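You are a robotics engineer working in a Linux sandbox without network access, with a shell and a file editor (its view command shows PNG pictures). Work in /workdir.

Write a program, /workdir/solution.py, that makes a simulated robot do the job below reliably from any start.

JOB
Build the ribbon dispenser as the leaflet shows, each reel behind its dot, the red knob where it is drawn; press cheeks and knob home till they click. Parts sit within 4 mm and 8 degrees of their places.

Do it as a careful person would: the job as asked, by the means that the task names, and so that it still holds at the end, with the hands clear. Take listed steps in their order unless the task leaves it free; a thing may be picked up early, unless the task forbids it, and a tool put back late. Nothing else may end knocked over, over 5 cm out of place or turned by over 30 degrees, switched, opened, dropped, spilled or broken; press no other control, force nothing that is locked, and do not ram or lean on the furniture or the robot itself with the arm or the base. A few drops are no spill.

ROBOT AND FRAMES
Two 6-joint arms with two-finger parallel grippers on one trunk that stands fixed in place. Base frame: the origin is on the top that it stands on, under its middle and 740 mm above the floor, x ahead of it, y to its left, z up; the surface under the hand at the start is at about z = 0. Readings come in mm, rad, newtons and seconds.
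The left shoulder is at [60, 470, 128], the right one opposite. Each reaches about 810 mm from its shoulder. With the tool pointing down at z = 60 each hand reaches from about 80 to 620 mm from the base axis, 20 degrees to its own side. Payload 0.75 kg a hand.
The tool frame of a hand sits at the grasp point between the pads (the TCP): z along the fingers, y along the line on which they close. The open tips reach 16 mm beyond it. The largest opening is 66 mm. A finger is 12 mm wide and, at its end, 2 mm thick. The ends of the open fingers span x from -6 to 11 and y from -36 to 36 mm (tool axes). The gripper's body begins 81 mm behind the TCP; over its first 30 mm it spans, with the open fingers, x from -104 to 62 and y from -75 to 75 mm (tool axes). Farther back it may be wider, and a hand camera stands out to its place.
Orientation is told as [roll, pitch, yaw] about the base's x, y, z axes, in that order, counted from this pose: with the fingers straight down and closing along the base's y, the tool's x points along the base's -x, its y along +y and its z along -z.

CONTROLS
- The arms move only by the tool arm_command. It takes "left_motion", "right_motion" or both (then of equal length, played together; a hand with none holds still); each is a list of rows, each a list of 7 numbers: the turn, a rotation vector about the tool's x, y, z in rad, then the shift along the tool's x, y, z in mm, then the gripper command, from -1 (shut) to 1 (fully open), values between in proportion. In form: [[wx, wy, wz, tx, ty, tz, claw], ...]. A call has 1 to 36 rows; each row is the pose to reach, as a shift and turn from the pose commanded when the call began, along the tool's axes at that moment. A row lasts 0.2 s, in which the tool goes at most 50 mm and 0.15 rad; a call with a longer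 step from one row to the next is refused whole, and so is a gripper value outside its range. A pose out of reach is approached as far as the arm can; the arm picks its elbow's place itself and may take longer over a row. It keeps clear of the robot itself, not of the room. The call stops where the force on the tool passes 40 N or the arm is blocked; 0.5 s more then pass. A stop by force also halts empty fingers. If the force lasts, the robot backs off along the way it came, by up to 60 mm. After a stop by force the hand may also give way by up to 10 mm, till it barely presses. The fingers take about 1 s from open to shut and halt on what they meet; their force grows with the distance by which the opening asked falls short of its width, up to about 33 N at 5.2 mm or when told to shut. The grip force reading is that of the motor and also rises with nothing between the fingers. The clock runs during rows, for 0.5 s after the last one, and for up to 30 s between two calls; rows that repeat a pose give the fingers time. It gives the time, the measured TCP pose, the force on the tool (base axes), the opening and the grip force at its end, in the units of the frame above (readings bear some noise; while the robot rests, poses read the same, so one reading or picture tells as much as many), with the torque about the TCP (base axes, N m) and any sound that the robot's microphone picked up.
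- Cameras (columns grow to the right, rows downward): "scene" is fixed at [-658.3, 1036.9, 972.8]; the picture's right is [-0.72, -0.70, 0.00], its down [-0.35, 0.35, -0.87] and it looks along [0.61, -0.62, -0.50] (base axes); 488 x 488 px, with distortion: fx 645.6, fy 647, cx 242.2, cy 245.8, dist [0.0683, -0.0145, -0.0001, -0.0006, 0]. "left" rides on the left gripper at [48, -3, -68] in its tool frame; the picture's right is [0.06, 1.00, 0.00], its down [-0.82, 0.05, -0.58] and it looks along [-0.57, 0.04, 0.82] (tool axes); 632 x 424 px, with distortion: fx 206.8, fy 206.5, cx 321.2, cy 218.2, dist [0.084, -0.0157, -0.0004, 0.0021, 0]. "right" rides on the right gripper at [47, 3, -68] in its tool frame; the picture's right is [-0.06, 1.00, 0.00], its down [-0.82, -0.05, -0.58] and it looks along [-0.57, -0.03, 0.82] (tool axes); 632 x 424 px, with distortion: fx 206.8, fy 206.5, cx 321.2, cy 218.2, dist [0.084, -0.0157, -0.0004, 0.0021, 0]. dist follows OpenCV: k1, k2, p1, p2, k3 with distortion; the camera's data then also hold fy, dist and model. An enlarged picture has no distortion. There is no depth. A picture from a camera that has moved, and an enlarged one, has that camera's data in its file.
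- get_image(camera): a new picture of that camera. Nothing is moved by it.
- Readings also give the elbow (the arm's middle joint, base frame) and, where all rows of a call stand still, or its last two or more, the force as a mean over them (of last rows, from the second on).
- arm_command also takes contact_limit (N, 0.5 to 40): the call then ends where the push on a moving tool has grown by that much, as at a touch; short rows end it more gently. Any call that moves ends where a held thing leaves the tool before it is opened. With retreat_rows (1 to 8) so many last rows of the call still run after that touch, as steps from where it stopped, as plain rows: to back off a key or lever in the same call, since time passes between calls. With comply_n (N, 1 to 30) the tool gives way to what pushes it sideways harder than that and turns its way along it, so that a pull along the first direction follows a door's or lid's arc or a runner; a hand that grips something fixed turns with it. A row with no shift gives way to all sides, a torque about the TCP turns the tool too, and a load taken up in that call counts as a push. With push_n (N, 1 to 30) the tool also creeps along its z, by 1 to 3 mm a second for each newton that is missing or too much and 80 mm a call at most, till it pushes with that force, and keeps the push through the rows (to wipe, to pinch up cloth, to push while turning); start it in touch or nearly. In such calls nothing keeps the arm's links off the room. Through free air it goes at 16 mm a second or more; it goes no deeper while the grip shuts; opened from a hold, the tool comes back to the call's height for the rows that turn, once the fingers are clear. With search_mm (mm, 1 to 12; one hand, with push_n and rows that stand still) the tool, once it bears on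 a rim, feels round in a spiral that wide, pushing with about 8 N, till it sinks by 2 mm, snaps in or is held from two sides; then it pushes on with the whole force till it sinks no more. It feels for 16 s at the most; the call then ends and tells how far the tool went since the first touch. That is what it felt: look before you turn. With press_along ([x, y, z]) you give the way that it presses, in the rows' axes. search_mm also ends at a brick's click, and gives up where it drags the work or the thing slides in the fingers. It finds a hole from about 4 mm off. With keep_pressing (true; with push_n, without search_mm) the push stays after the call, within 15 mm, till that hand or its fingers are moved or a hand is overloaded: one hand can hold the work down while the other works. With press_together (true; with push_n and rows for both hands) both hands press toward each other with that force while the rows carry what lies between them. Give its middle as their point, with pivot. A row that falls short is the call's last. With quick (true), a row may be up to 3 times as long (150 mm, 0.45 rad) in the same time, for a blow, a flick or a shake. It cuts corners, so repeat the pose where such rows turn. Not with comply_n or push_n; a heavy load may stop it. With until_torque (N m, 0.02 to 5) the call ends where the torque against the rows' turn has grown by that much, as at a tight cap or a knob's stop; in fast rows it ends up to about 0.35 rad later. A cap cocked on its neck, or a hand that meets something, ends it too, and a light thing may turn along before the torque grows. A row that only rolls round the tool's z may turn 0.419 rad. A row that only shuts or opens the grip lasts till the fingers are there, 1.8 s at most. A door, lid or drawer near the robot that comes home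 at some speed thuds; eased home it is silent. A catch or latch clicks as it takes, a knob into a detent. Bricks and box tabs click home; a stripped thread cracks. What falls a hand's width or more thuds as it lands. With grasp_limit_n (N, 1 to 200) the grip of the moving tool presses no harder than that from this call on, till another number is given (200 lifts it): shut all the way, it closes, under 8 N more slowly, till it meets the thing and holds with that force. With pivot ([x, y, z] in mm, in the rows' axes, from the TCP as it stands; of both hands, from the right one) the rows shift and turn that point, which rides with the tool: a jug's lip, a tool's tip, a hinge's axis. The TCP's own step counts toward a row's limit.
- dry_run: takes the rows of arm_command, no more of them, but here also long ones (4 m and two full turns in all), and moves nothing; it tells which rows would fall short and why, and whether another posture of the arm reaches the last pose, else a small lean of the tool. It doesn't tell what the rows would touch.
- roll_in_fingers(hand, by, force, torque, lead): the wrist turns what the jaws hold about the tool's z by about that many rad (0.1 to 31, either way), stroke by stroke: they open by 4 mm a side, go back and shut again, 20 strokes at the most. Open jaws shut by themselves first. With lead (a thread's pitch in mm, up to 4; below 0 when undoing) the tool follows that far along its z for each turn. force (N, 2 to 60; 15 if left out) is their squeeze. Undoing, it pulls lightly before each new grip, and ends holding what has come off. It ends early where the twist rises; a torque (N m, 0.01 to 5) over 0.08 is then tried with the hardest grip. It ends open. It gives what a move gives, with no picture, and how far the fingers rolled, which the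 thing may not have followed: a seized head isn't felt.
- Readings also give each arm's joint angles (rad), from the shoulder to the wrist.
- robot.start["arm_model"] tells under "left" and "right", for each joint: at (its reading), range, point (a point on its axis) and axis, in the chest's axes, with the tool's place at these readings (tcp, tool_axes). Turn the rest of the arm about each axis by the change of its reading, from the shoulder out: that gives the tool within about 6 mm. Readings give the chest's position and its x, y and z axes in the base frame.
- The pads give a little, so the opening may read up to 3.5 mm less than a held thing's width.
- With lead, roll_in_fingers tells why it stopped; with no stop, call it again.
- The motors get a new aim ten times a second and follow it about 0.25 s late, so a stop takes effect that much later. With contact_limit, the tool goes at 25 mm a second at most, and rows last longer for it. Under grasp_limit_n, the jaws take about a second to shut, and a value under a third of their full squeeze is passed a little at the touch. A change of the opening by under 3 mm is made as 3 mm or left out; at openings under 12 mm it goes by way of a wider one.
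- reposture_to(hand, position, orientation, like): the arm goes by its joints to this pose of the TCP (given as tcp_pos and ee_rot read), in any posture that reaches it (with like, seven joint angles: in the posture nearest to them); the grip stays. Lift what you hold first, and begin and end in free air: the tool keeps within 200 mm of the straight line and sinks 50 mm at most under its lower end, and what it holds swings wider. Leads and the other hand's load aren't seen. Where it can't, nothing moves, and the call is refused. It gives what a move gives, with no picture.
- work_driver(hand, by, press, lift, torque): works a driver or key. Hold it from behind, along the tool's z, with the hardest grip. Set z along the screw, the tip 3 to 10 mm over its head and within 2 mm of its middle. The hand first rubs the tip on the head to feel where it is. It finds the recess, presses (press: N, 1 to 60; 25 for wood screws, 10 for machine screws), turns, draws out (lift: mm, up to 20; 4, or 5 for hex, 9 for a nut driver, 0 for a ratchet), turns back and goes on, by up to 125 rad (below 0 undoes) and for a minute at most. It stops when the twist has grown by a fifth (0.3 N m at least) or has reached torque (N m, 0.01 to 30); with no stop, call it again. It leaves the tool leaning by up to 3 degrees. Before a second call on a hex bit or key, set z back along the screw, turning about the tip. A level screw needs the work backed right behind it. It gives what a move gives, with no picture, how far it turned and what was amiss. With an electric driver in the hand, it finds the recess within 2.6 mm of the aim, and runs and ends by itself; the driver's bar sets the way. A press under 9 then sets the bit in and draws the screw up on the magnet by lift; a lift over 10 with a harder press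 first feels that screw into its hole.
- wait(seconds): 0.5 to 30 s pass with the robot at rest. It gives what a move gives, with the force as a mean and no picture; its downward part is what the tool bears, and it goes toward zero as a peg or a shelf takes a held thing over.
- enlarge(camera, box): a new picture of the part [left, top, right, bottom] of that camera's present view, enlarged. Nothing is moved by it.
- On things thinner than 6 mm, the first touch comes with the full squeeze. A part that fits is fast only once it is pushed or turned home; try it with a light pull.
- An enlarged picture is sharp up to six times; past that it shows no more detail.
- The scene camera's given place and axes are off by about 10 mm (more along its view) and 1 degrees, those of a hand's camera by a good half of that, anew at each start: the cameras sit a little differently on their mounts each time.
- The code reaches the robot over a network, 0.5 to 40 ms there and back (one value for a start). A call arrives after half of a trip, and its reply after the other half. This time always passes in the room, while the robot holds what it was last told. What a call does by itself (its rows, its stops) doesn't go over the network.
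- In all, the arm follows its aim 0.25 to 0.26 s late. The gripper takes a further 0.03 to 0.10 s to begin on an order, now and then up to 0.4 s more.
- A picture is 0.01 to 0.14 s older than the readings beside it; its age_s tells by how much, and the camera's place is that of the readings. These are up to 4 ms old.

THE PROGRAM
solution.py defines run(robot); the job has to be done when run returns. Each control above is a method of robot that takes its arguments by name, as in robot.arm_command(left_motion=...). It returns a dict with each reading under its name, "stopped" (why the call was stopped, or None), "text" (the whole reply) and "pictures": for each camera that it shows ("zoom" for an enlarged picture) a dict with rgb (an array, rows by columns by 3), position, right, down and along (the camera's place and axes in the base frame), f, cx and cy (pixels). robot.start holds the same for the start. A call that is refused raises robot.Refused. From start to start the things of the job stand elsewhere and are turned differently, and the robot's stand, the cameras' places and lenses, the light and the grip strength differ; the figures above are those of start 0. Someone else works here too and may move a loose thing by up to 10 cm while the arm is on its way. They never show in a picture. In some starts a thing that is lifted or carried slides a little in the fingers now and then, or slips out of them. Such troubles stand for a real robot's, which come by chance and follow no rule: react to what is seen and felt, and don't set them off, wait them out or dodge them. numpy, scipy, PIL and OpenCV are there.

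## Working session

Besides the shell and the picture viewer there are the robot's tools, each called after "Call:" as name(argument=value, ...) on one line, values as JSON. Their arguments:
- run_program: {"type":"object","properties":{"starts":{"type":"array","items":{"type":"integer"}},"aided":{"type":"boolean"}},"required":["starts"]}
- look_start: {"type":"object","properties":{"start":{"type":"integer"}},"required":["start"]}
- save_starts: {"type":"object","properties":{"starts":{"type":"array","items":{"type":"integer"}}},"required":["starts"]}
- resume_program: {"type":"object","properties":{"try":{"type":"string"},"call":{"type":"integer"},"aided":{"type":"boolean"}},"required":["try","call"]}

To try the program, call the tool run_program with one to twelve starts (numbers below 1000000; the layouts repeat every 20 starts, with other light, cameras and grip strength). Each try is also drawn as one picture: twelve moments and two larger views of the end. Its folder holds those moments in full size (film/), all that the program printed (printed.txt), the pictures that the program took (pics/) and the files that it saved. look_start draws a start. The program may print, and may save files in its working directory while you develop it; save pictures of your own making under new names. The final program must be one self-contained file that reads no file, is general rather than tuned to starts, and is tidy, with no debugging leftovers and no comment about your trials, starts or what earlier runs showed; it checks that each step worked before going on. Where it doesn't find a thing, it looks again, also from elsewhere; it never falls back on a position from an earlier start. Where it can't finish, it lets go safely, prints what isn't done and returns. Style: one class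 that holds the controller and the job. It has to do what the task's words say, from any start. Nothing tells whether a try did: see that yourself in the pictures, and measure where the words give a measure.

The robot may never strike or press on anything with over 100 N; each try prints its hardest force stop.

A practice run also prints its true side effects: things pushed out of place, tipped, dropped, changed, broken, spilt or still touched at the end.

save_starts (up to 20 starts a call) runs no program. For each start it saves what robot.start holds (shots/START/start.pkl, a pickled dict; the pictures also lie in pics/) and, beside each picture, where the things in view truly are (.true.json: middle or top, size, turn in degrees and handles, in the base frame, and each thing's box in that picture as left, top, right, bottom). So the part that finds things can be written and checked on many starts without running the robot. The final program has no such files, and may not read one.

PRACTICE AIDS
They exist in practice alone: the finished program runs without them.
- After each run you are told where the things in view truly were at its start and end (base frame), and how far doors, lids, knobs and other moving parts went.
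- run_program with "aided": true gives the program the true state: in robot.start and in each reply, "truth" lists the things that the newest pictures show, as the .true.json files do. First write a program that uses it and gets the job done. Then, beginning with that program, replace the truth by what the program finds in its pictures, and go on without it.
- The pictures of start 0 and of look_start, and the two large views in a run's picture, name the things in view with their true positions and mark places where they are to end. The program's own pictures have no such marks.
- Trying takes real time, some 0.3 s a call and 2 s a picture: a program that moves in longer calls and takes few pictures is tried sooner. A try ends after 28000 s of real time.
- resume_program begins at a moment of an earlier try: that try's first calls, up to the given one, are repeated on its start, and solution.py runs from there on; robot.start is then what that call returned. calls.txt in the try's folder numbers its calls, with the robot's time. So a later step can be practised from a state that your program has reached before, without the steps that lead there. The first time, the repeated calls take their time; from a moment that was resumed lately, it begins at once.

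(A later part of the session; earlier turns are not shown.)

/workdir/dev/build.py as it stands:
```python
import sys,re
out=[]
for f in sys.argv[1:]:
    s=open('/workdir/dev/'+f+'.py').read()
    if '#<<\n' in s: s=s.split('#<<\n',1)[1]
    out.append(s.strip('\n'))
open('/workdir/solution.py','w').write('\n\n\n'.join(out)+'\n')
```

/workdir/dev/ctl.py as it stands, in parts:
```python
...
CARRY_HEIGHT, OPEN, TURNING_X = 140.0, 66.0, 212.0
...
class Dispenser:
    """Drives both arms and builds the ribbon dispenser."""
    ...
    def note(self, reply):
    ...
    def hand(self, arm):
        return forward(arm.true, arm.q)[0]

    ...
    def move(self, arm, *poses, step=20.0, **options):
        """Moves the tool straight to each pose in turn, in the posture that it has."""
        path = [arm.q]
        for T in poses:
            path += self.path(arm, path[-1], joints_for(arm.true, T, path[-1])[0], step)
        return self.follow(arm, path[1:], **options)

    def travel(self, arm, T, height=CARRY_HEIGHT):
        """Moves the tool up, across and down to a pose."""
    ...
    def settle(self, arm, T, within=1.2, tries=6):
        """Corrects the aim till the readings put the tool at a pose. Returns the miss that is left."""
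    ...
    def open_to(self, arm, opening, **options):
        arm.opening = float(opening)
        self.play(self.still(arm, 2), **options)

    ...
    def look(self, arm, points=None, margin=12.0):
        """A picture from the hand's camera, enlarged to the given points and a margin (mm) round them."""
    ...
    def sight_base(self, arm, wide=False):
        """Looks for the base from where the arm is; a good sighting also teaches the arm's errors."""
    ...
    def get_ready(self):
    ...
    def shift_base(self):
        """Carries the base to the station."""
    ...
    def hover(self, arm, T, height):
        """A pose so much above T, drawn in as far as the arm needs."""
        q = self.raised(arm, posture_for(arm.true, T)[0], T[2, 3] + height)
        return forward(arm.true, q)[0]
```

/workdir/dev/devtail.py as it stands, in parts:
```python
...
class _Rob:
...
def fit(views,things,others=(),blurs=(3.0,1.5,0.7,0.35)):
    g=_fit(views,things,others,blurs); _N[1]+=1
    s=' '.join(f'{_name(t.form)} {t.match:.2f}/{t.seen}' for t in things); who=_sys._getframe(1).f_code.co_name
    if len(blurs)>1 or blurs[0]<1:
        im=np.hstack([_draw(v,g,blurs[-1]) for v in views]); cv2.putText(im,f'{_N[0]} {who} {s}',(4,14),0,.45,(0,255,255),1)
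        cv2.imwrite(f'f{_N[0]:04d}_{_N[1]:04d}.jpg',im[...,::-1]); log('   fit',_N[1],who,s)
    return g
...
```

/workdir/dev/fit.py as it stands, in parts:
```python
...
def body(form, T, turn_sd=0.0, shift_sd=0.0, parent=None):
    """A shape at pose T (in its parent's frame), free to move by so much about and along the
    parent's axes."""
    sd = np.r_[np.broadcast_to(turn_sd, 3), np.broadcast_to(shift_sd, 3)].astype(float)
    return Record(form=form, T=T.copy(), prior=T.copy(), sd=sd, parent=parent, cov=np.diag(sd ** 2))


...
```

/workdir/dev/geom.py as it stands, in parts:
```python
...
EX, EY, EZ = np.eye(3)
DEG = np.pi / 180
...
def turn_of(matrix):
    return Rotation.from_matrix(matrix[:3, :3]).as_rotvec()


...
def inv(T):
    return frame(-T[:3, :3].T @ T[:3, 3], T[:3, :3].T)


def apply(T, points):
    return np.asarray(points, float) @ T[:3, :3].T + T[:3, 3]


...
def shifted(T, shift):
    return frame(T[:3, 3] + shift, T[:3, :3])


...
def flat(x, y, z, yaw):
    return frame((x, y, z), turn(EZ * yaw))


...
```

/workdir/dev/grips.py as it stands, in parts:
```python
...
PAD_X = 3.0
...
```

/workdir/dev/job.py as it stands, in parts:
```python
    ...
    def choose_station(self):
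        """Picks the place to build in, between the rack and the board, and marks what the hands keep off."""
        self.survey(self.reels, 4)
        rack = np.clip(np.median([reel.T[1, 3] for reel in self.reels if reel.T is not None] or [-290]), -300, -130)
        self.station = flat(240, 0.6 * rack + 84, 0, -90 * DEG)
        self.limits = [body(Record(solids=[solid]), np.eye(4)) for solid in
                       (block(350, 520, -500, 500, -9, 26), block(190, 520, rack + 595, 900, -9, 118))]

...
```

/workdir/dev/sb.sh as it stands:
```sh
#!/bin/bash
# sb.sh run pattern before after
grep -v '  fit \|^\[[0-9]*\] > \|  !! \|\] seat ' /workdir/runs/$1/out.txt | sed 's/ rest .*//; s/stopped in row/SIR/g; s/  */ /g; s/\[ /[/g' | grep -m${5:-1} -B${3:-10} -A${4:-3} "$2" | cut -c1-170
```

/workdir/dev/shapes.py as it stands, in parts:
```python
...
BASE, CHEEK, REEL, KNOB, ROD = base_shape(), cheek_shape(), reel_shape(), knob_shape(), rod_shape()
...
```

Call:
run_program(starts=[50,51,52,53,54,55,56,57,58,59])

```text
start 50: the program ran to its end; ended at 737 s after 460 calls; force stops 0; side effects: none; picture: runs/024_start50/film.png
truly, at the start (base frame, mm): dispenser base middle [240.0, -81.0, 14.0], turned 102.0 degrees; satin reel middle [421.0, -318.0, 36.0], turned -180.0 degrees; satin reel middle [421.0, -206.0, 36.0], turned -180.0 degrees; satin reel middle [421.0, -374.0, 36.0], turned -180.0 degrees; satin reel middle [421.0, -262.0, 36.0], turned -180.0 degrees; dispenser rod middle [384.0, 41.0, 27.0], turned 0.0 degrees; end cheek middle [463.0, 20.0, 39.0], turned -90.0 degrees; end cheek middle [463.0, -55.0, 39.0], turned -90.0 degrees; rod knob middle [483.0, 167.0, 19.0], turned -48.0 degrees; parts board middle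 [430.0, 40.0, 14.0], turned -90.0 degrees; reel rack middle [420.0, -290.0, 8.0], turned -90.0 degrees; dispenser leaflet middle [621.0, -256.0, 133.0], turned -92.0 degrees; teal t-shirt middle [330.0, 423.0, 36.0], its own corners (two of the hem, then the upper outer ends) [[335.0, 344.0, 5.0], [327.0, 416.0, 5.0], [429.0, 472.0, 5.0], [254.0, 368.0, 5.0]], the middle of its top edge [354.0, 507.0, 9.0], 20% lying open; washing tub middle [340.0, 420.0, 35.0], turned 0.0 degrees
truly, at the end (base frame, mm): dispenser base middle [251.0, -87.0, 14.0], turned -91.0 degrees; satin reel middle [257.0, -24.0, 48.0], turned 179.0 degrees; satin reel middle [255.0, -67.0, 48.0], turned 179.0 degrees; satin reel middle [254.0, -109.0, 48.0], turned 178.0 degrees; satin reel middle [254.0, -151.0, 48.0], turned 179.0 degrees; dispenser rod middle [255.0, -84.0, 47.0], turned -1.0 degrees; end cheek middle [257.0, 15.0, 39.0], turned -91.0 degrees; end cheek middle [253.0, -189.0, 39.0], turned -91.0 degrees; rod knob middle [253.0, -206.0, 47.0], turned 179.0 degrees; teal t-shirt middle [330.0, 423.0, 36.0], its own corners (two of the hem, then the upper outer ends) [[335.0, 344.0, 5.0], [327.0, 416.0, 5.0], [429.0, 472.0, 5.0], [254.0, 368.0, 5.0]], the middle of its top edge [354.0, 507.0, 9.0], 20% lying open; washing tub middle [340.0, 420.0, 35.0], turned 0.0 degrees; reel rack middle [420.0, -290.0, 8.0], turned -90.0 degrees; checked napkin middle [309.0, -733.0, 20.0], its own corners [[237.0, -684.0, 1.0], [278.0, -793.0, 1.0], [277.0, -769.0, 38.0], [365.0, -613.0, 3.0]], 22% lying open; dispenser leaflet middle [621.0, -256.0, 133.0], turned -92.0 degrees
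The ribbon dispenser is built.

start 51: the program ran to its end; ended at 724 s after 438 calls; force stops 0; side effects: none; picture: runs/024_start51/film.png
truly, at the start (base frame, mm): dispenser base middle [277.0, -35.0, 14.0], turned -83.0 degrees; satin reel middle [421.0, -168.0, 36.0], turned -180.0 degrees; satin reel middle [421.0, -56.0, 36.0], turned -180.0 degrees; satin reel middle [421.0, -224.0, 36.0], turned -180.0 degrees; satin reel middle [421.0, -112.0, 36.0], turned -180.0 degrees; dispenser rod middle [384.0, 191.0, 27.0], turned 0.0 degrees; end cheek middle [463.0, 170.0, 39.0], turned -90.0 degrees; end cheek middle [463.0, 95.0, 39.0], turned -90.0 degrees; rod knob middle [469.0, 291.0, 19.0], turned -80.0 degrees; reel rack middle [420.0, -140.0, 8.0], turned -90.0 degrees; dispenser leaflet middle [626.0, 7.0, 133.0], turned -89.0 degrees; parts board middle [430.0, 190.0, 14.0], turned -90.0 degrees
truly, at the end (base frame, mm): dispenser base middle [238.0, 8.0, 14.0], turned -92.0 degrees; satin reel middle [243.0, 70.0, 48.0], turned -2.0 degrees; satin reel middle [244.0, 29.0, 48.0], turned 179.0 degrees; satin reel middle [241.0, -12.0, 48.0], turned 178.0 degrees; satin reel middle [239.0, -55.0, 48.0], turned 179.0 degrees; dispenser rod middle [242.0, 11.0, 47.0], turned -2.0 degrees; end cheek middle [245.0, 110.0, 39.0], turned -92.0 degrees; end cheek middle [239.0, -94.0, 39.0], turned -92.0 degrees; rod knob middle [238.0, -111.0, 47.0], turned -2.0 degrees; teal t-shirt middle [330.0, 573.0, 36.0], its own corners (two of the hem, then the upper outer ends) [[335.0, 494.0, 5.0], [327.0, 566.0, 5.0], [429.0, 622.0, 5.0], [254.0, 518.0, 5.0]], the middle of its top edge [353.0, 657.0, 9.0], 20% lying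 open; checked napkin middle [309.0, -583.0, 20.0], its own corners [[237.0, -534.0, 1.0], [278.0, -643.0, 1.0], [277.0, -619.0, 38.0], [365.0, -463.0, 3.0]], 22% lying open; washing tub middle [340.0, 570.0, 35.0], turned 0.0 degrees; parts board middle [429.0, 191.0, 14.0], turned -90.0 degrees; reel rack middle [420.0, -140.0, 8.0], turned -90.0 degrees
The ribbon dispenser is built.

start 52: the program ran to its end; ended at 774 s after 473 calls; force stops 0; side effects: none; picture: runs/024_start52/film.png
truly, at the start (base frame, mm): dispenser base middle [224.0, 39.0, 14.0], turned -86.0 degrees; satin reel middle [421.0, -218.0, 36.0], turned 180.0 degrees; satin reel middle [421.0, -106.0, 36.0], turned 180.0 degrees; satin reel middle [421.0, -274.0, 36.0], turned 180.0 degrees; satin reel middle [421.0, -162.0, 36.0], turned 180.0 degrees; dispenser rod middle [388.0, 139.0, 27.0], turned 0.0 degrees; end cheek middle [467.0, 119.0, 39.0], turned -90.0 degrees; end cheek middle [468.0, 44.0, 39.0], turned -90.0 degrees; rod knob middle [466.0, 240.0, 19.0], turned -56.0 degrees; reel rack middle [420.0, -190.0, 8.0], turned -90.0 degrees; parts board middle [434.0, 139.0, 14.0], turned -90.0 degrees; dispenser leaflet middle [630.0, -39.0, 133.0], turned -89.0 degrees; teal t-shirt middle [331.0, 523.0, 36.0], its own corners (two of the hem, then the upper outer ends) [[335.0, 444.0, 5.0], [327.0, 516.0, 5.0], [429.0, 572.0, 5.0], [254.0, 468.0, 5.0]], the middle of its top edge [354.0, 607.0, 9.0], 20% lying open; washing tub middle [340.0, 520.0, 35.0], turned 0.0 degrees
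truly, at the end (base frame, mm): dispenser base middle [242.0, -27.0, 14.0], turned -91.0 degrees; satin reel middle [247.0, 36.0, 48.0], turned 179.0 degrees; satin reel middle [245.0, -7.0, 48.0], turned 179.0 degrees; satin reel middle [244.0, -48.0, 48.0], turned 180.0 degrees; satin reel middle [244.0, -89.0, 48.0], turned 180.0 degrees; dispenser rod middle [246.0, -24.0, 47.0], turned -1.0 degrees; end cheek middle [247.0, 75.0, 39.0], turned -91.0 degrees; end cheek middle [244.0, -129.0, 39.0], turned -91.0 degrees; rod knob middle [243.0, -146.0, 47.0], turned -1.0 degrees; teal t-shirt middle [331.0, 523.0, 36.0], its own corners (two of the hem, then the upper outer ends) [[335.0, 444.0, 5.0], [327.0, 516.0, 5.0], [429.0, 572.0, 5.0], [254.0, 468.0, 5.0]], the middle of its top edge [354.0, 607.0, 9.0], 20% lying open; washing tub middle [340.0, 520.0, 35.0], turned 0.0 degrees; checked napkin middle [309.0, -634.0, 20.0], its own corners [[237.0, -585.0, 1.0], [278.0, -693.0, 1.0], [277.0, -670.0, 38.0], [365.0, -513.0, 3.0]], 22% lying open; reel rack middle [420.0, -190.0, 8.0], turned -90.0 degrees; parts board middle [433.0, 140.0, 14.0], turned -89.0 degrees
The ribbon dispenser is built.

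start 53: the program ran to its end; ended at 806 s after 492 calls; force stops 0; side effects: none; picture: runs/024_start53/film.png
truly, at the start (base frame, mm): dispenser base middle [253.0, -42.0, 14.0], turned -102.0 degrees; satin reel middle [421.0, -218.0, 36.0], turned -180.0 degrees; satin reel middle [421.0, -106.0, 36.0], turned -180.0 degrees; satin reel middle [421.0, -274.0, 36.0], turned -180.0 degrees; satin reel middle [421.0, -162.0, 36.0], turned -180.0 degrees; dispenser rod middle [384.0, 141.0, 27.0], turned 0.0 degrees; end cheek middle [463.0, 120.0, 39.0], turned -90.0 degrees; end cheek middle [463.0, 45.0, 39.0], turned -90.0 degrees; rod knob middle [461.0, 222.0, 19.0], turned 75.0 degrees; reel rack middle [420.0, -190.0, 8.0], turned -90.0 degrees; parts board middle [430.0, 140.0, 14.0], turned -90.0 degrees; dispenser leaflet middle [623.0, -49.0, 133.0], turned -88.0 degrees; teal t-shirt middle [330.0, 523.0, 36.0], its own corners (two of the hem, then the upper outer ends) [[335.0, 444.0, 5.0], [327.0, 516.0, 5.0], [429.0, 572.0, 5.0], [254.0, 468.0, 5.0]], the middle of its top edge [353.0, 607.0, 9.0], 20% lying open
truly, at the end (base frame, mm): dispenser base middle [247.0, -35.0, 14.0], turned -90.0 degrees; satin reel middle [252.0, 27.0, 48.0], turned 180.0 degrees; satin reel middle [250.0, -15.0, 48.0], turned 180.0 degrees; satin reel middle [250.0, -57.0, 48.0], turned 180.0 degrees; satin reel middle [249.0, -97.0, 48.0], turned 180.0 degrees; dispenser rod middle [251.0, -32.0, 47.0], turned 180.0 degrees; end cheek middle [251.0, 67.0, 39.0], turned 90.0 degrees; end cheek middle [250.0, -137.0, 39.0], turned -90.0 degrees; rod knob middle [250.0, -154.0, 47.0], turned 180.0 degrees; teal t-shirt middle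 [330.0, 523.0, 36.0], its own corners (two of the hem, then the upper outer ends) [[335.0, 444.0, 5.0], [327.0, 516.0, 5.0], [429.0, 572.0, 5.0], [254.0, 468.0, 5.0]], the middle of its top edge [353.0, 607.0, 9.0], 20% lying open; washing tub middle [340.0, 520.0, 35.0], turned 0.0 degrees; checked napkin middle [309.0, -633.0, 20.0], its own corners [[237.0, -584.0, 1.0], [278.0, -693.0, 1.0], [277.0, -669.0, 38.0], [365.0, -513.0, 3.0]], 22% lying open; reel rack middle [420.0, -190.0, 8.0], turned -90.0 degrees; parts board middle [429.0, 142.0, 14.0], turned -90.0 degrees
Setback: a part has slipped from the fingers.
The ribbon dispenser is built.

start 54: the program ran to its end; ended at 672 s after 420 calls; force stops 0; side effects: none; picture: runs/024_start54/film.png
truly, at the start (base frame, mm): dispenser base middle [244.0, -75.0, 14.0], turned -104.0 degrees; satin reel middle [421.0, -318.0, 36.0], turned 180.0 degrees; satin reel middle [421.0, -206.0, 36.0], turned 180.0 degrees; satin reel middle [421.0, -374.0, 36.0], turned 180.0 degrees; satin reel middle [421.0, -262.0, 36.0], turned 180.0 degrees; dispenser rod middle [384.0, 41.0, 27.0], turned 0.0 degrees; end cheek middle [463.0, 20.0, 39.0], turned -90.0 degrees; end cheek middle [463.0, -55.0, 39.0], turned -90.0 degrees; rod knob middle [461.0, 173.0, 19.0], turned -129.0 degrees; parts board middle [430.0, 40.0, 14.0], turned -90.0 degrees; dispenser leaflet middle [618.0, -81.0, 133.0], turned -91.0 degrees; reel rack middle [420.0, -290.0, 8.0], turned -90.0 degrees; teal t-shirt middle [331.0, 423.0, 36.0], its own corners (two of the hem, then the upper outer ends) [[335.0, 344.0, 5.0], [327.0, 416.0, 5.0], [429.0, 472.0, 5.0], [254.0, 368.0, 5.0]], the middle of its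 top edge [354.0, 507.0, 9.0], 20% lying open; washing tub middle [340.0, 420.0, 35.0], turned 0.0 degrees
truly, at the end (base frame, mm): dispenser base middle [247.0, -87.0, 14.0], turned -91.0 degrees; satin reel middle [253.0, -25.0, 48.0], turned 179.0 degrees; satin reel middle [250.0, -66.0, 48.0], turned 179.0 degrees; satin reel middle [251.0, -108.0, 48.0], turned 179.0 degrees; satin reel middle [250.0, -150.0, 48.0], turned 179.0 degrees; dispenser rod middle [252.0, -84.0, 47.0], turned -1.0 degrees; end cheek middle [252.0, 15.0, 39.0], turned -91.0 degrees; end cheek middle [250.0, -189.0, 39.0], turned -91.0 degrees; rod knob middle [250.0, -206.0, 47.0], turned -1.0 degrees; teal t-shirt middle [331.0, 423.0, 36.0], its own corners (two of the hem, then the upper outer ends) [[335.0, 344.0, 5.0], [327.0, 416.0, 5.0], [429.0, 472.0, 5.0], [254.0, 368.0, 5.0]], the middle of its top edge [354.0, 507.0, 9.0], 20% lying open; washing tub middle [340.0, 420.0, 35.0], turned 0.0 degrees; reel rack middle [420.0, -290.0, 8.0], turned -90.0 degrees; checked napkin middle [309.0, -734.0, 20.0], its own corners [[237.0, -685.0, 1.0], [278.0, -793.0, 1.0], [277.0, -770.0, 38.0], [365.0, -613.0, 3.0]], 22% lying open
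Setback: a part has slipped from the fingers.
The ribbon dispenser is built.

start 55: the program ran to its end; ended at 790 s after 474 calls; force stops 0; side effects: none; picture: runs/024_start55/film.png
truly, at the start (base frame, mm): dispenser base middle [229.0, -47.0, 14.0], turned 76.0 degrees; satin reel middle [421.0, -168.0, 36.0], turned -180.0 degrees; satin reel middle [421.0, -56.0, 36.0], turned -180.0 degrees; satin reel middle [421.0, -224.0, 36.0], turned -180.0 degrees; satin reel middle [421.0, -112.0, 36.0], turned -180.0 degrees; dispenser rod middle [384.0, 191.0, 27.0], turned 0.0 degrees; end cheek middle [463.0, 170.0, 39.0], turned -90.0 degrees; end cheek middle [463.0, 95.0, 39.0], turned -90.0 degrees; rod knob middle [465.0, 321.0, 19.0], turned 32.0 degrees; parts board middle [430.0, 190.0, 14.0], turned -90.0 degrees; reel rack middle [420.0, -140.0, 8.0], turned -90.0 degrees; dispenser leaflet middle [623.0, 4.0, 133.0], turned -87.0 degrees; teal t-shirt middle [330.0, 573.0, 36.0], its own corners (two of the hem, then the upper outer ends) [[335.0, 494.0, 5.0], [327.0, 566.0, 5.0], [429.0, 622.0, 5.0], [254.0, 518.0, 5.0]], the middle of its top edge [353.0, 657.0, 9.0], 20% lying open; washing tub middle [340.0, 570.0, 35.0], turned 0.0 degrees
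truly, at the end (base frame, mm): dispenser base middle [240.0, 0.0, 14.0], turned -89.0 degrees; satin reel middle [242.0, 63.0, 48.0], turned 1.0 degrees; satin reel middle [244.0, 22.0, 48.0], turned -179.0 degrees; satin reel middle [243.0, -21.0, 48.0], turned -179.0 degrees; satin reel middle [243.0, -63.0, 48.0], turned -179.0 degrees; dispenser rod middle [243.0, 4.0, 47.0], turned 1.0 degrees; end cheek middle [242.0, 102.0, 39.0], turned 91.0 degrees; end cheek middle [245.0, -102.0, 39.0], turned -89.0 degrees; rod knob middle [244.0, -119.0, 47.0], turned -179.0 degrees; teal t-shirt middle [330.0, 573.0, 36.0], its own corners (two of the hem, then the upper outer ends) [[335.0, 494.0, 5.0], [327.0, 566.0, 5.0], [429.0, 622.0, 5.0], [254.0, 518.0, 5.0]], the middle of its top edge [353.0, 657.0, 9.0], 20% lying open; checked napkin middle [309.0, -583.0, 20.0], its own corners [[237.0, -534.0, 1.0], [278.0, -643.0, 1.0], [277.0, -619.0, 38.0], [365.0, -463.0, 3.0]], 22% lying open; washing tub middle [340.0, 570.0, 35.0], turned 0.0 degrees; parts board middle [429.0, 190.0, 14.0], turned -90.0 degrees; reel rack middle [420.0, -140.0, 8.0], turned -90.0 degrees
Setback: a part has slipped from the fingers.
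The ribbon dispenser is built.

start 56: the program ran to its end; ended at 755 s after 457 calls; force stops 0; side effects: none; picture: runs/024_start56/film.png
truly, at the start (base frame, mm): dispenser base middle [224.0, -20.0, 14.0], turned 79.0 degrees; satin reel middle [421.0, -218.0, 36.0], turned 180.0 degrees; satin reel middle [421.0, -106.0, 36.0], turned 180.0 degrees; satin reel middle [421.0, -274.0, 36.0], turned 180.0 degrees; satin reel middle [421.0, -162.0, 36.0], turned 180.0 degrees; dispenser rod middle [384.0, 141.0, 27.0], turned 0.0 degrees; end cheek middle [463.0, 120.0, 39.0], turned -90.0 degrees; end cheek middle [463.0, 45.0, 39.0], turned -90.0 degrees; rod knob middle [461.0, 248.0, 19.0], turned 102.0 degrees; parts board middle [430.0, 140.0, 14.0], turned -90.0 degrees; reel rack middle [420.0, -190.0, 8.0], turned -90.0 degrees; dispenser leaflet middle [622.0, -45.0, 133.0], turned -93.0 degrees; teal t-shirt middle [331.0, 523.0, 36.0], its own corners (two of the hem, then the upper outer ends) [[335.0, 444.0, 5.0], [327.0, 516.0, 5.0], [429.0, 572.0, 5.0], [254.0, 468.0, 5.0]], the middle of its top edge [354.0, 607.0, 9.0], 20% lying open; washing tub middle [340.0, 520.0, 35.0], turned 0.0 degrees
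truly, at the end (base frame, mm): dispenser base middle [225.0, -26.0, 14.0], turned -91.0 degrees; satin reel middle [230.0, 38.0, 48.0], turned 179.0 degrees; satin reel middle [228.0, -4.0, 48.0], turned 179.0 degrees; satin reel middle [227.0, -47.0, 48.0], turned 179.0 degrees; satin reel middle [226.0, -88.0, 48.0], turned 179.0 degrees; dispenser rod middle [228.0, -22.0, 47.0], turned -1.0 degrees; end cheek middle [229.0, 76.0, 39.0], turned 89.0 degrees; end cheek middle [227.0, -128.0, 39.0], turned -91.0 degrees; rod knob middle [226.0, -145.0, 47.0], turned 179.0 degrees; teal t-shirt middle [331.0, 523.0, 36.0], its own corners (two of the hem, then the upper outer ends) [[335.0, 444.0, 5.0], [327.0, 516.0, 5.0], [429.0, 572.0, 5.0], [254.0, 468.0, 5.0]], the middle of its top edge [354.0, 607.0, 9.0], 20% lying open; washing tub middle [340.0, 520.0, 35.0], turned 0.0 degrees; checked napkin middle [309.0, -634.0, 20.0], its own corners [[237.0, -585.0, 1.0], [278.0, -693.0, 1.0], [277.0, -670.0, 38.0], [365.0, -513.0, 3.0]], 22% lying open; reel rack middle [420.0, -190.0, 8.0], turned -90.0 degrees; parts board middle [430.0, 140.0, 14.0], turned -90.0 degrees
Setback: a part has slipped from the fingers.
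The ribbon dispenser is built.

start 57: the program ran to its end; ended at 753 s after 451 calls; force stops 0; side effects: none; picture: runs/024_start57/film.png
truly, at the start (base frame, mm): dispenser base middle [285.0, -221.0, 14.0], turned 92.0 degrees; satin reel middle [421.0, -268.0, 36.0], turned -180.0 degrees; satin reel middle [421.0, -156.0, 36.0], turned -180.0 degrees; satin reel middle [421.0, -324.0, 36.0], turned -180.0 degrees; satin reel middle [421.0, -212.0, 36.0], turned -180.0 degrees; dispenser rod middle [384.0, 91.0, 27.0], turned 0.0 degrees; end cheek middle [463.0, 70.0, 39.0], turned -90.0 degrees; end cheek middle [463.0, -5.0, 39.0], turned -90.0 degrees; rod knob middle [463.0, 155.0, 19.0], turned 90.0 degrees; parts board middle [430.0, 90.0, 14.0], turned -90.0 degrees; reel rack middle [420.0, -240.0, 8.0], turned -90.0 degrees; dispenser leaflet middle [620.0, -74.0, 133.0], turned -90.0 degrees
truly, at the end (base frame, mm): dispenser base middle [247.0, -58.0, 14.0], turned -91.0 degrees; satin reel middle [253.0, 4.0, 48.0], turned 179.0 degrees; satin reel middle [250.0, -36.0, 48.0], turned 179.0 degrees; satin reel middle [250.0, -78.0, 48.0], turned 179.0 degrees; satin reel middle [249.0, -121.0, 48.0], turned 179.0 degrees; dispenser rod middle [251.0, -55.0, 47.0], turned -1.0 degrees; end cheek middle [252.0, 44.0, 39.0], turned -90.0 degrees; end cheek middle [249.0, -160.0, 39.0], turned -91.0 degrees; rod knob middle [249.0, -177.0, 47.0], turned 179.0 degrees; teal t-shirt middle [330.0, 473.0, 36.0], its own corners (two of the hem, then the upper outer ends) [[335.0, 394.0, 5.0], [327.0, 466.0, 5.0], [429.0, 522.0, 5.0], [254.0, 418.0, 5.0]], the middle of its top edge [353.0, 557.0, 9.0], 20%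 lying open; washing tub middle [340.0, 470.0, 35.0], turned 0.0 degrees; reel rack middle [420.0, -240.0, 8.0], turned -90.0 degrees; checked napkin middle [309.0, -683.0, 20.0], its own corners [[237.0, -634.0, 1.0], [278.0, -743.0, 1.0], [277.0, -719.0, 38.0], [365.0, -563.0, 3.0]], 22% lying open; parts board middle [429.0, 91.0, 14.0], turned -90.0 degrees
The ribbon dispenser is built.

start 58: the program ran to its end; ended at 987 s after 559 calls; force stops 0; side effects: none; picture: runs/024_start58/film.png
truly, at the start (base frame, mm): dispenser base middle [261.0, -53.0, 14.0], turned 108.0 degrees; satin reel middle [421.0, -168.0, 36.0], turned -180.0 degrees; satin reel middle [421.0, -56.0, 36.0], turned -180.0 degrees; satin reel middle [421.0, -224.0, 36.0], turned -180.0 degrees; satin reel middle [421.0, -112.0, 36.0], turned -180.0 degrees; dispenser rod middle [384.0, 191.0, 27.0], turned 0.0 degrees; end cheek middle [463.0, 170.0, 39.0], turned -90.0 degrees; end cheek middle [463.0, 95.0, 39.0], turned -90.0 degrees; rod knob middle [470.0, 310.0, 19.0], turned 94.0 degrees; parts board middle [430.0, 190.0, 14.0], turned -90.0 degrees; reel rack middle [420.0, -140.0, 8.0], turned -90.0 degrees; teal t-shirt middle [330.0, 573.0, 36.0], its own corners (two of the hem, then the upper outer ends) [[335.0, 494.0, 5.0], [327.0, 566.0, 5.0], [429.0, 622.0, 5.0], [254.0, 518.0, 5.0]], the middle of its top edge [353.0, 657.0, 9.0], 20% lying open; washing tub middle [340.0, 570.0, 35.0], turned 0.0 degrees; dispenser leaflet middle [631.0, -6.0, 133.0], turned -89.0 degrees
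truly, at the end (base frame, mm): dispenser base middle [234.0, -14.0, 14.0], turned -88.0 degrees; satin reel middle [236.0, 51.0, 48.0], turned 2.0 degrees; satin reel middle [238.0, 8.0, 48.0], turned -178.0 degrees; satin reel middle [238.0, -35.0, 48.0], turned -178.0 degrees; satin reel middle [239.0, -78.0, 48.0], turned -178.0 degrees; dispenser rod middle [238.0, -10.0, 47.0], turned 1.0 degrees; end cheek middle [235.0, 88.0, 39.0], turned -88.0 degrees; end cheek middle [241.0, -116.0, 39.0], turned -88.0 degrees; rod knob middle [241.0, -133.0, 47.0], turned -179.0 degrees; teal t-shirt middle [330.0, 573.0, 36.0], its own corners (two of the hem, then the upper outer ends) [[335.0, 494.0, 5.0], [327.0, 566.0, 5.0], [429.0, 622.0, 5.0], [254.0, 518.0, 5.0]], the middle of its top edge [353.0, 657.0, 9.0], 20% lying open; checked napkin middle [309.0, -583.0, 20.0], its own corners [[237.0, -534.0, 1.0], [278.0, -643.0, 1.0], [277.0, -619.0, 38.0], [365.0, -463.0, 3.0]], 22% lying open; washing tub middle [340.0, 570.0, 35.0], turned 0.0 degrees; parts board middle [429.0, 191.0, 14.0], turned -90.0 degrees; reel rack middle [420.0, -140.0, 8.0], turned -90.0 degrees
Setback: a part has slipped from the fingers.
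Setback: a part has slipped from the fingers.
The ribbon dispenser is built.

start 59: the program ran to its end; ended at 710 s after 429 calls; force stops 0; side effects: none; picture: runs/024_start59/film.png
truly, at the start (base frame, mm): dispenser base middle [234.0, -258.0, 14.0], turned 2.0 degrees; satin reel middle [421.0, -318.0, 36.0], turned 180.0 degrees; satin reel middle [421.0, -206.0, 36.0], turned 180.0 degrees; satin reel middle [421.0, -374.0, 36.0], turned 180.0 degrees; satin reel middle [421.0, -262.0, 36.0], turned 180.0 degrees; dispenser rod middle [374.0, 33.0, 27.0], turned 0.0 degrees; end cheek middle [453.0, 12.0, 39.0], turned -90.0 degrees; end cheek middle [453.0, -63.0, 39.0], turned -90.0 degrees; rod knob middle [471.0, 135.0, 19.0], turned -29.0 degrees; parts board middle [420.0, 32.0, 14.0], turned -90.0 degrees; reel rack middle [420.0, -290.0, 8.0], turned -90.0 degrees; dispenser leaflet middle [623.0, -153.0, 133.0], turned -89.0 degrees; checked napkin middle [309.0, -734.0, 20.0], its own corners [[237.0, -685.0, 1.0], [278.0, -793.0, 1.0], [277.0, -770.0, 38.0], [365.0, -613.0, 3.0]], 22% lying open
truly, at the end (base frame, mm): dispenser base middle [233.0, -91.0, 14.0], turned -90.0 degrees; satin reel middle [236.0, -28.0, 48.0], turned -1.0 degrees; satin reel middle [236.0, -70.0, 48.0], turned 180.0 degrees; satin reel middle [236.0, -111.0, 48.0], turned 180.0 degrees; satin reel middle [235.0, -153.0, 48.0], turned 180.0 degrees; dispenser rod middle [236.0, -88.0, 47.0], turned 0.0 degrees; end cheek middle [237.0, 11.0, 39.0], turned -90.0 degrees; end cheek middle [236.0, -193.0, 39.0], turned -90.0 degrees; rod knob middle [236.0, -210.0, 47.0], turned 180.0 degrees; teal t-shirt middle [331.0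, 423.0, 36.0], its own corners (two of the hem, then the upper outer ends) [[335.0, 344.0, 5.0], [327.0, 416.0, 5.0], [429.0, 472.0, 5.0], [254.0, 368.0, 5.0]], the middle of its top edge [354.0, 507.0, 9.0], 20% lying open; washing tub middle [340.0, 420.0, 35.0], turned 0.0 degrees; reel rack middle [420.0, -290.0, 8.0], turned -90.0 degrees; checked napkin middle [309.0, -734.0, 20.0], its own corners [[237.0, -685.0, 1.0], [278.0, -793.0, 1.0], [277.0, -770.0, 38.0], [365.0, -613.0, 3.0]], 22% lying open
Setback: a part has slipped from the fingers.
The ribbon dispenser is built.
```

```bash
cd /workdir/dev; cp ../solution.py bak3/solution_024.py; for s in 50 51 52 53 54 55 56 57 58 59; do d=../runs/024_start$s; echo "== $s clicks: $(grep -c 'heard.*\(snap\|click\)' $d/out.txt) other sounds: $(grep 'heard' $d/out.txt | grep -v 'snap\|click' | sed 's/.*heard//' | cut -c1-40 | tr '\n' ';') JAM $(grep -c JAM $d/out.txt) felt $(grep -c '\] felt' $d/out.txt) knobrows $(grep -c '\] knob [0-9]' $d/out.txt)"; grep -B2 'SETBACK' $d/out.txt | grep '!!' | cut -c1-100; done; ls ../runs/024_start50 | grep -v '^f0\|^v0\|^state' ; ls ../runs/024_start50/film
```

```text
== 50 clicks: 3 other sounds:  JAM 0 felt 3 knobrows 5
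== 51 clicks: 3 other sounds:  JAM 0 felt 2 knobrows 6
== 52 clicks: 3 other sounds:  JAM 0 felt 3 knobrows 5
== 53 clicks: 3 other sounds: : thud | stopped in row 8 (left hand): t; JAM 0 felt 2 knobrows 8
[402]   !! fetch knob a part has slipped from the fingers
[402]   !! fit_knob knob a part has slipped from the fingers
== 54 clicks: 3 other sounds: : thud | stopped in row 17 (left hand): ; JAM 0 felt 2 knobrows 5
[349]   !! fetch knob a part has slipped from the fingers
[349]   !! fit_knob knob a part has slipped from the fingers
== 55 clicks: 3 other sounds:  JAM 0 felt 2 knobrows 6
[58]   !! carry_base left  a part has slipped from the fingers
[58]   !! shift_base  a part has slipped from the fingers
== 56 clicks: 3 other sounds:  JAM 0 felt 2 knobrows 6
[59]   !! carry_base left  a part has slipped from the fingers
[59]   !! shift_base  a part has slipped from the fingers
== 57 clicks: 3 other sounds:  JAM 0 felt 2 knobrows 5
== 58 clicks: 3 other sounds:  JAM 0 felt 6 knobrows 7
[39]   !! carry_base right  a part has slipped from the fingers
[39]   !! shift_base  a part has slipped from the fingers
[64]   !! carry_base right  a part has slipped from the fingers
[64]   !! shift_base  a part has slipped from the fingers
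== 59 clicks: 3 other sounds:  JAM 0 felt 3 knobrows 5
[53]   !! carry_base right  a part has slipped from the fingers
[53]   !! shift_base  a part has slipped from the fingers
calls.txt
film
film.png
out.txt
pics
play.pkl
printed.txt
solution.py
00_0s.png
01_32s.png
02_70s.png
03_104s.png
04_135s.png
05_172s.png
06_230s.png
07_302s.png
08_374s.png
09_464s.png
10_606s.png
11_737s.png
```

View /workdir/runs/024_start58/film.png

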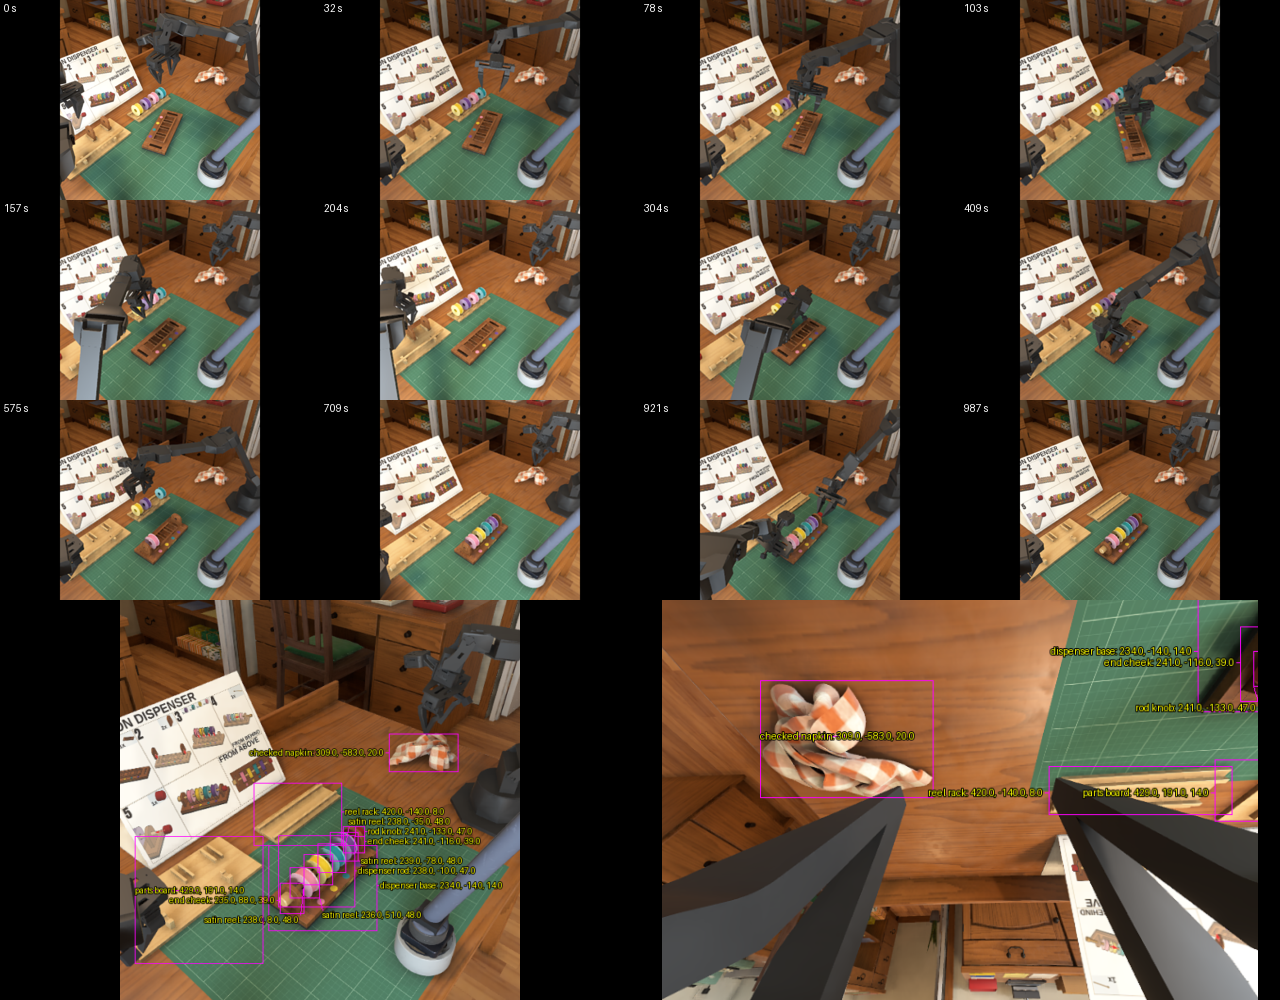

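```bash
cd /workdir/dev && for s in 55 56 58 59; do echo == $s; ./sb.sh 024_start$s 'SETBACK' 4 3 2 | cut -c1-330 | grep -v STATE; done; for s in 53 54; do echo == $s; ./sb.sh 024_start$s 'SETBACK' 7 0; grep -A40 SETBACK ../runs/024_start$s/out.txt | grep 'spot\|plan' | cut -c1-150; done; grep -h 'left the tool' ../runs/024_start55/out.txt
```

```text
== 55
[53] < sight_base left True (229.0,-50.3,0.1) z[0. -0. 1.] yaw 75.3
[55] < settle left 0.54 [0.05 0.02 0.1 -0.09 0.46 0.24]
[56] < open_to left (0,) -> 53.7 grip 32.0
[58] >> arm_command {} SIR 14 (left hand): the held thing left the tool; the commanded pose is now the measured one SIR 14 (left hand): the held thing left the tool; the 
[58] SETBACK a part has slipped from the fingers
[59] < open_to left (12.0,) -> 12.1 grip 0.0
[61] < open_to left (66.0,) -> 66.0 grip 0.0
[62] < sight_base left True (208.4,-9.7,-0.1) z[0.01 0. 1. ] yaw -30.9
== 56
[52] < sight_base left True (226.8,-21.7,0.1) z[0. 0. 1.] yaw 78.5
[55] < settle left 1.17 [0. 0.1 -0.26 -0.22 1.07 -0.27]
[56] < open_to left (0,) -> 53.6 grip 33.5
[59] >> arm_command {} SIR 5 (left hand): the held thing left the tool; the commanded pose is now the measured one SIR 5 (left hand): the held thing left the tool; the co
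[59] SETBACK a part has slipped from the fingers
[60] < open_to left (29.0,) -> 28.9 grip 0.0
[62] < open_to left (66.0,) -> 65.9 grip 0.1
[63] < sight_base left True (226.7,-26.5,-0.0) z[0. 0. 1.] yaw -90.9
== 58
[36] < sight_base right True (262.1,-57.4,0.0) z[-0. -0. 1.] yaw 107.8
[37] < settle right 0.42 [0.09 -0.19 0.21 -0.09 -0.27 -0.04]
[38] < open_to right (0,) -> 53.7 grip 27.8
[39] >> arm_command {} SIR 25 (right hand): the held thing left the tool; the commanded pose is now the measured one SIR 25 (right hand): the held thing left the tool; th
[39] SETBACK a part has slipped from the fingers
[40] < open_to right (30.9,) -> 31.3 grip 0.1
[42] < open_to right (66.0,) -> 65.9 grip 0.1
[43] < sight_base right True (215.9,-50.5,0.3) z[0. 0. 1.] yaw 140.1
--
[57] < sight_base right True (215.3,-50.6,0.1) z[0. -0. 1.] yaw 140.0
[60] < settle right 0.57 [0.09 -0.01 -0. -0.16 0.51 0.14]
[61] < open_to right (0,) -> 53.7 grip 28.5
[64] >> arm_command {} SIR 4 (right hand): the held thing left the tool; the commanded pose is now the measured one SIR 4 (right hand): the held thing left the tool; the 
[64] SETBACK a part has slipped from the fingers
[65] < open_to right (30.9,) -> 30.5 grip 0.1
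[67] < open_to right (66.0,) -> 65.9 grip 0.1
[68] < sight_base right True (241.3,-7.4,0.2) z[0. 0. 1.] yaw -90.0
== 59
[44] < settle right 1.41 [-0.07 0.1 -0.11 0.93 -0.32 1. ]
[45] < open_to right (0,) -> 53.8 grip 25.7
[52] < settle right 1.82 [-0.12 0.24 0.02 -0.39 0.22 -1.74]
[53] >> arm_command {} SIR 5 (right hand): the held thing left the tool; the commanded pose is now the measured one SIR 5 (right hand): the held thing left the tool; the 
[53] SETBACK a part has slipped from the fingers
[54] < open_to right (27.4,) -> 27.0 grip 0.1
[56] < open_to right (66.0,) -> 65.9 grip 0.1
[59] < sight_base right True (240.6,-91.9,0.8) z[-0. -0. 1.] yaw -90.2
== 53
[393] < settle left 0.64 [-0.06 -0.08 0.01 0.51 -0.3 0.22]
[394] resight 0.94 [-0.06 -0.01 -0. 0.07 0.27 0.1 ]
[394] < resight left knob (453.8,225.0,8.8) z[-0.01 -0. 1. ] yaw -0.0
[398] < settle left 1.09 [-0.14 -0.16 0.04 1.06 -0.12 -0.03]
[399] < open_to left (0,) -> 22.6 grip 32.9
[401] held knob 0.89 [-0.18 -0.01 0. -0.01 0.07 -0.35]
[402] >> arm_command {} SIR 8 (left hand): the held thing left the tool; the commanded pose is now the measured one heard: thud | SIR 8 (left hand): the held thing left t
[402] SETBACK a part has slipped from the fingers
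[410] > spot left
[412] spot knob 0.94 (451.9,227.1,7.7) z[-0.02 -0.    1.  ] yaw 0.0
[412] plan knob False 4.23 left 24 (454.5,227.1,30.8) z[ 0.02  0.   -1.  ] yaw -180.0 (325.0,40.0,23.0) z[ 0.  0. -1.] yaw 180.0
== 54
[340] < settle left 1.36 [-0.13 -0.14 -0.17 -0.09 -1.32 0.18]
[341] resight 0.94 [0.02 0.05 0. -0.29 0.09 0.34]
[341] < resight left knob (457.6,174.6,9.5) z[-0.01 -0.01 1. ] yaw 30.0
[345] < settle left 0.82 [0.19 -0.17 0.08 0.76 0.14 -0.01]
[346] < open_to left (0,) -> 22.6 grip 33.0
[348] held knob 0.87 [0.02 -0.25 -0. -0.69 0.12 -0.27]
[349] >> arm_command {} SIR 17 (left hand): the held thing left the tool; the commanded pose is now the measured one heard: thud | SIR 17 (left hand): the held thing left
[349] SETBACK a part has slipped from the fingers
[360] > spot right
[362] spot knob 0.93 (338.1,51.0,0.1) z[-0.01 -0.02  1.  ] yaw 0.0
[362] plan knob True 1.23 right 24 (342.3,43.0,19.3) z[-0.28  0.51 -0.81] yaw 120.7 (246.8,-213.7,56.5) z[ 0.01  0.82 -0.57] yaw -90.6
[58]    >> arm_command {} stopped in row 14 (left hand): the held thing left the tool; the commanded pose is now the measured one stopped in row 14 (left hand): the held thing left the tool; the commanded pose is now the measured one
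```

```bash
cd /workdir/dev && cat > e10.py <<'E'
#<<
def carry(self, arm, hold, end):
    arm.opening = OPEN
    self.travel(arm, self.hover(arm, self.base @ hold.T, 70))
    for height in (45, 14):
        self.sight_base(arm)
        arm.opening = min(hold.width + 18, OPEN)
        self.move(arm, self.hover(arm, self.base @ hold.T, height))
    grip = self.base @ hold.T
    self.settle(arm, shifted(grip, 14 * EZ)); self.sight_base(arm)
    self.move(arm, grip, step=8); self.settle(arm, grip, 1.5, 2)
    rel=[inv(self.hand(arm))@self.base]
    def see(tag):
        view=self.look(arm)
        b=body(BASE,rel[-1],3*DEG,4.0,parent=view.hand)
        fit([view],[b],view.fingers,(3,2,1.2,.7,.35)); rel.append(b.T)
        print(tag,'t',self.reply['time_s'],'m %.2f'%b.match,'tips in base',apply(inv(b.T),(PAD_X,0,16)),'tilt',turn_of(b.T@hold.T)/DEG,'z',self.hand(arm)[2,3].round(1),'w',arm.width,'F',arm.force[2])
    see('before'); self.open_to(arm, 0); see('shut')
    self.move(arm,shifted(grip,14*EZ)); see('lifted')
    for i in range(5):
        self.note(self.robot.wait(seconds=4)); see('wait')
    for i in range(4):
        self.move(arm,shifted(grip,14*EZ)@flat(0,0,0,(-1)**i*0.3)); see('turn')
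    self.move(arm,grip,step=5); see('down')
    self.open_to(arm,OPEN); self.move(arm,shifted(grip,60*EZ))
    raise RuntimeError('end')
Dispenser.carry_base=carry
def run(robot):
    j=Dispenser(_Rob(robot))
    try:
        j.get_ready(); j.choose_station(); j.shift_base()
    except Exception as e: print('END',e)
E
python3 build.py geom kin fit shapes find grips ctl job devtail e10
```

```text
(no output)
```

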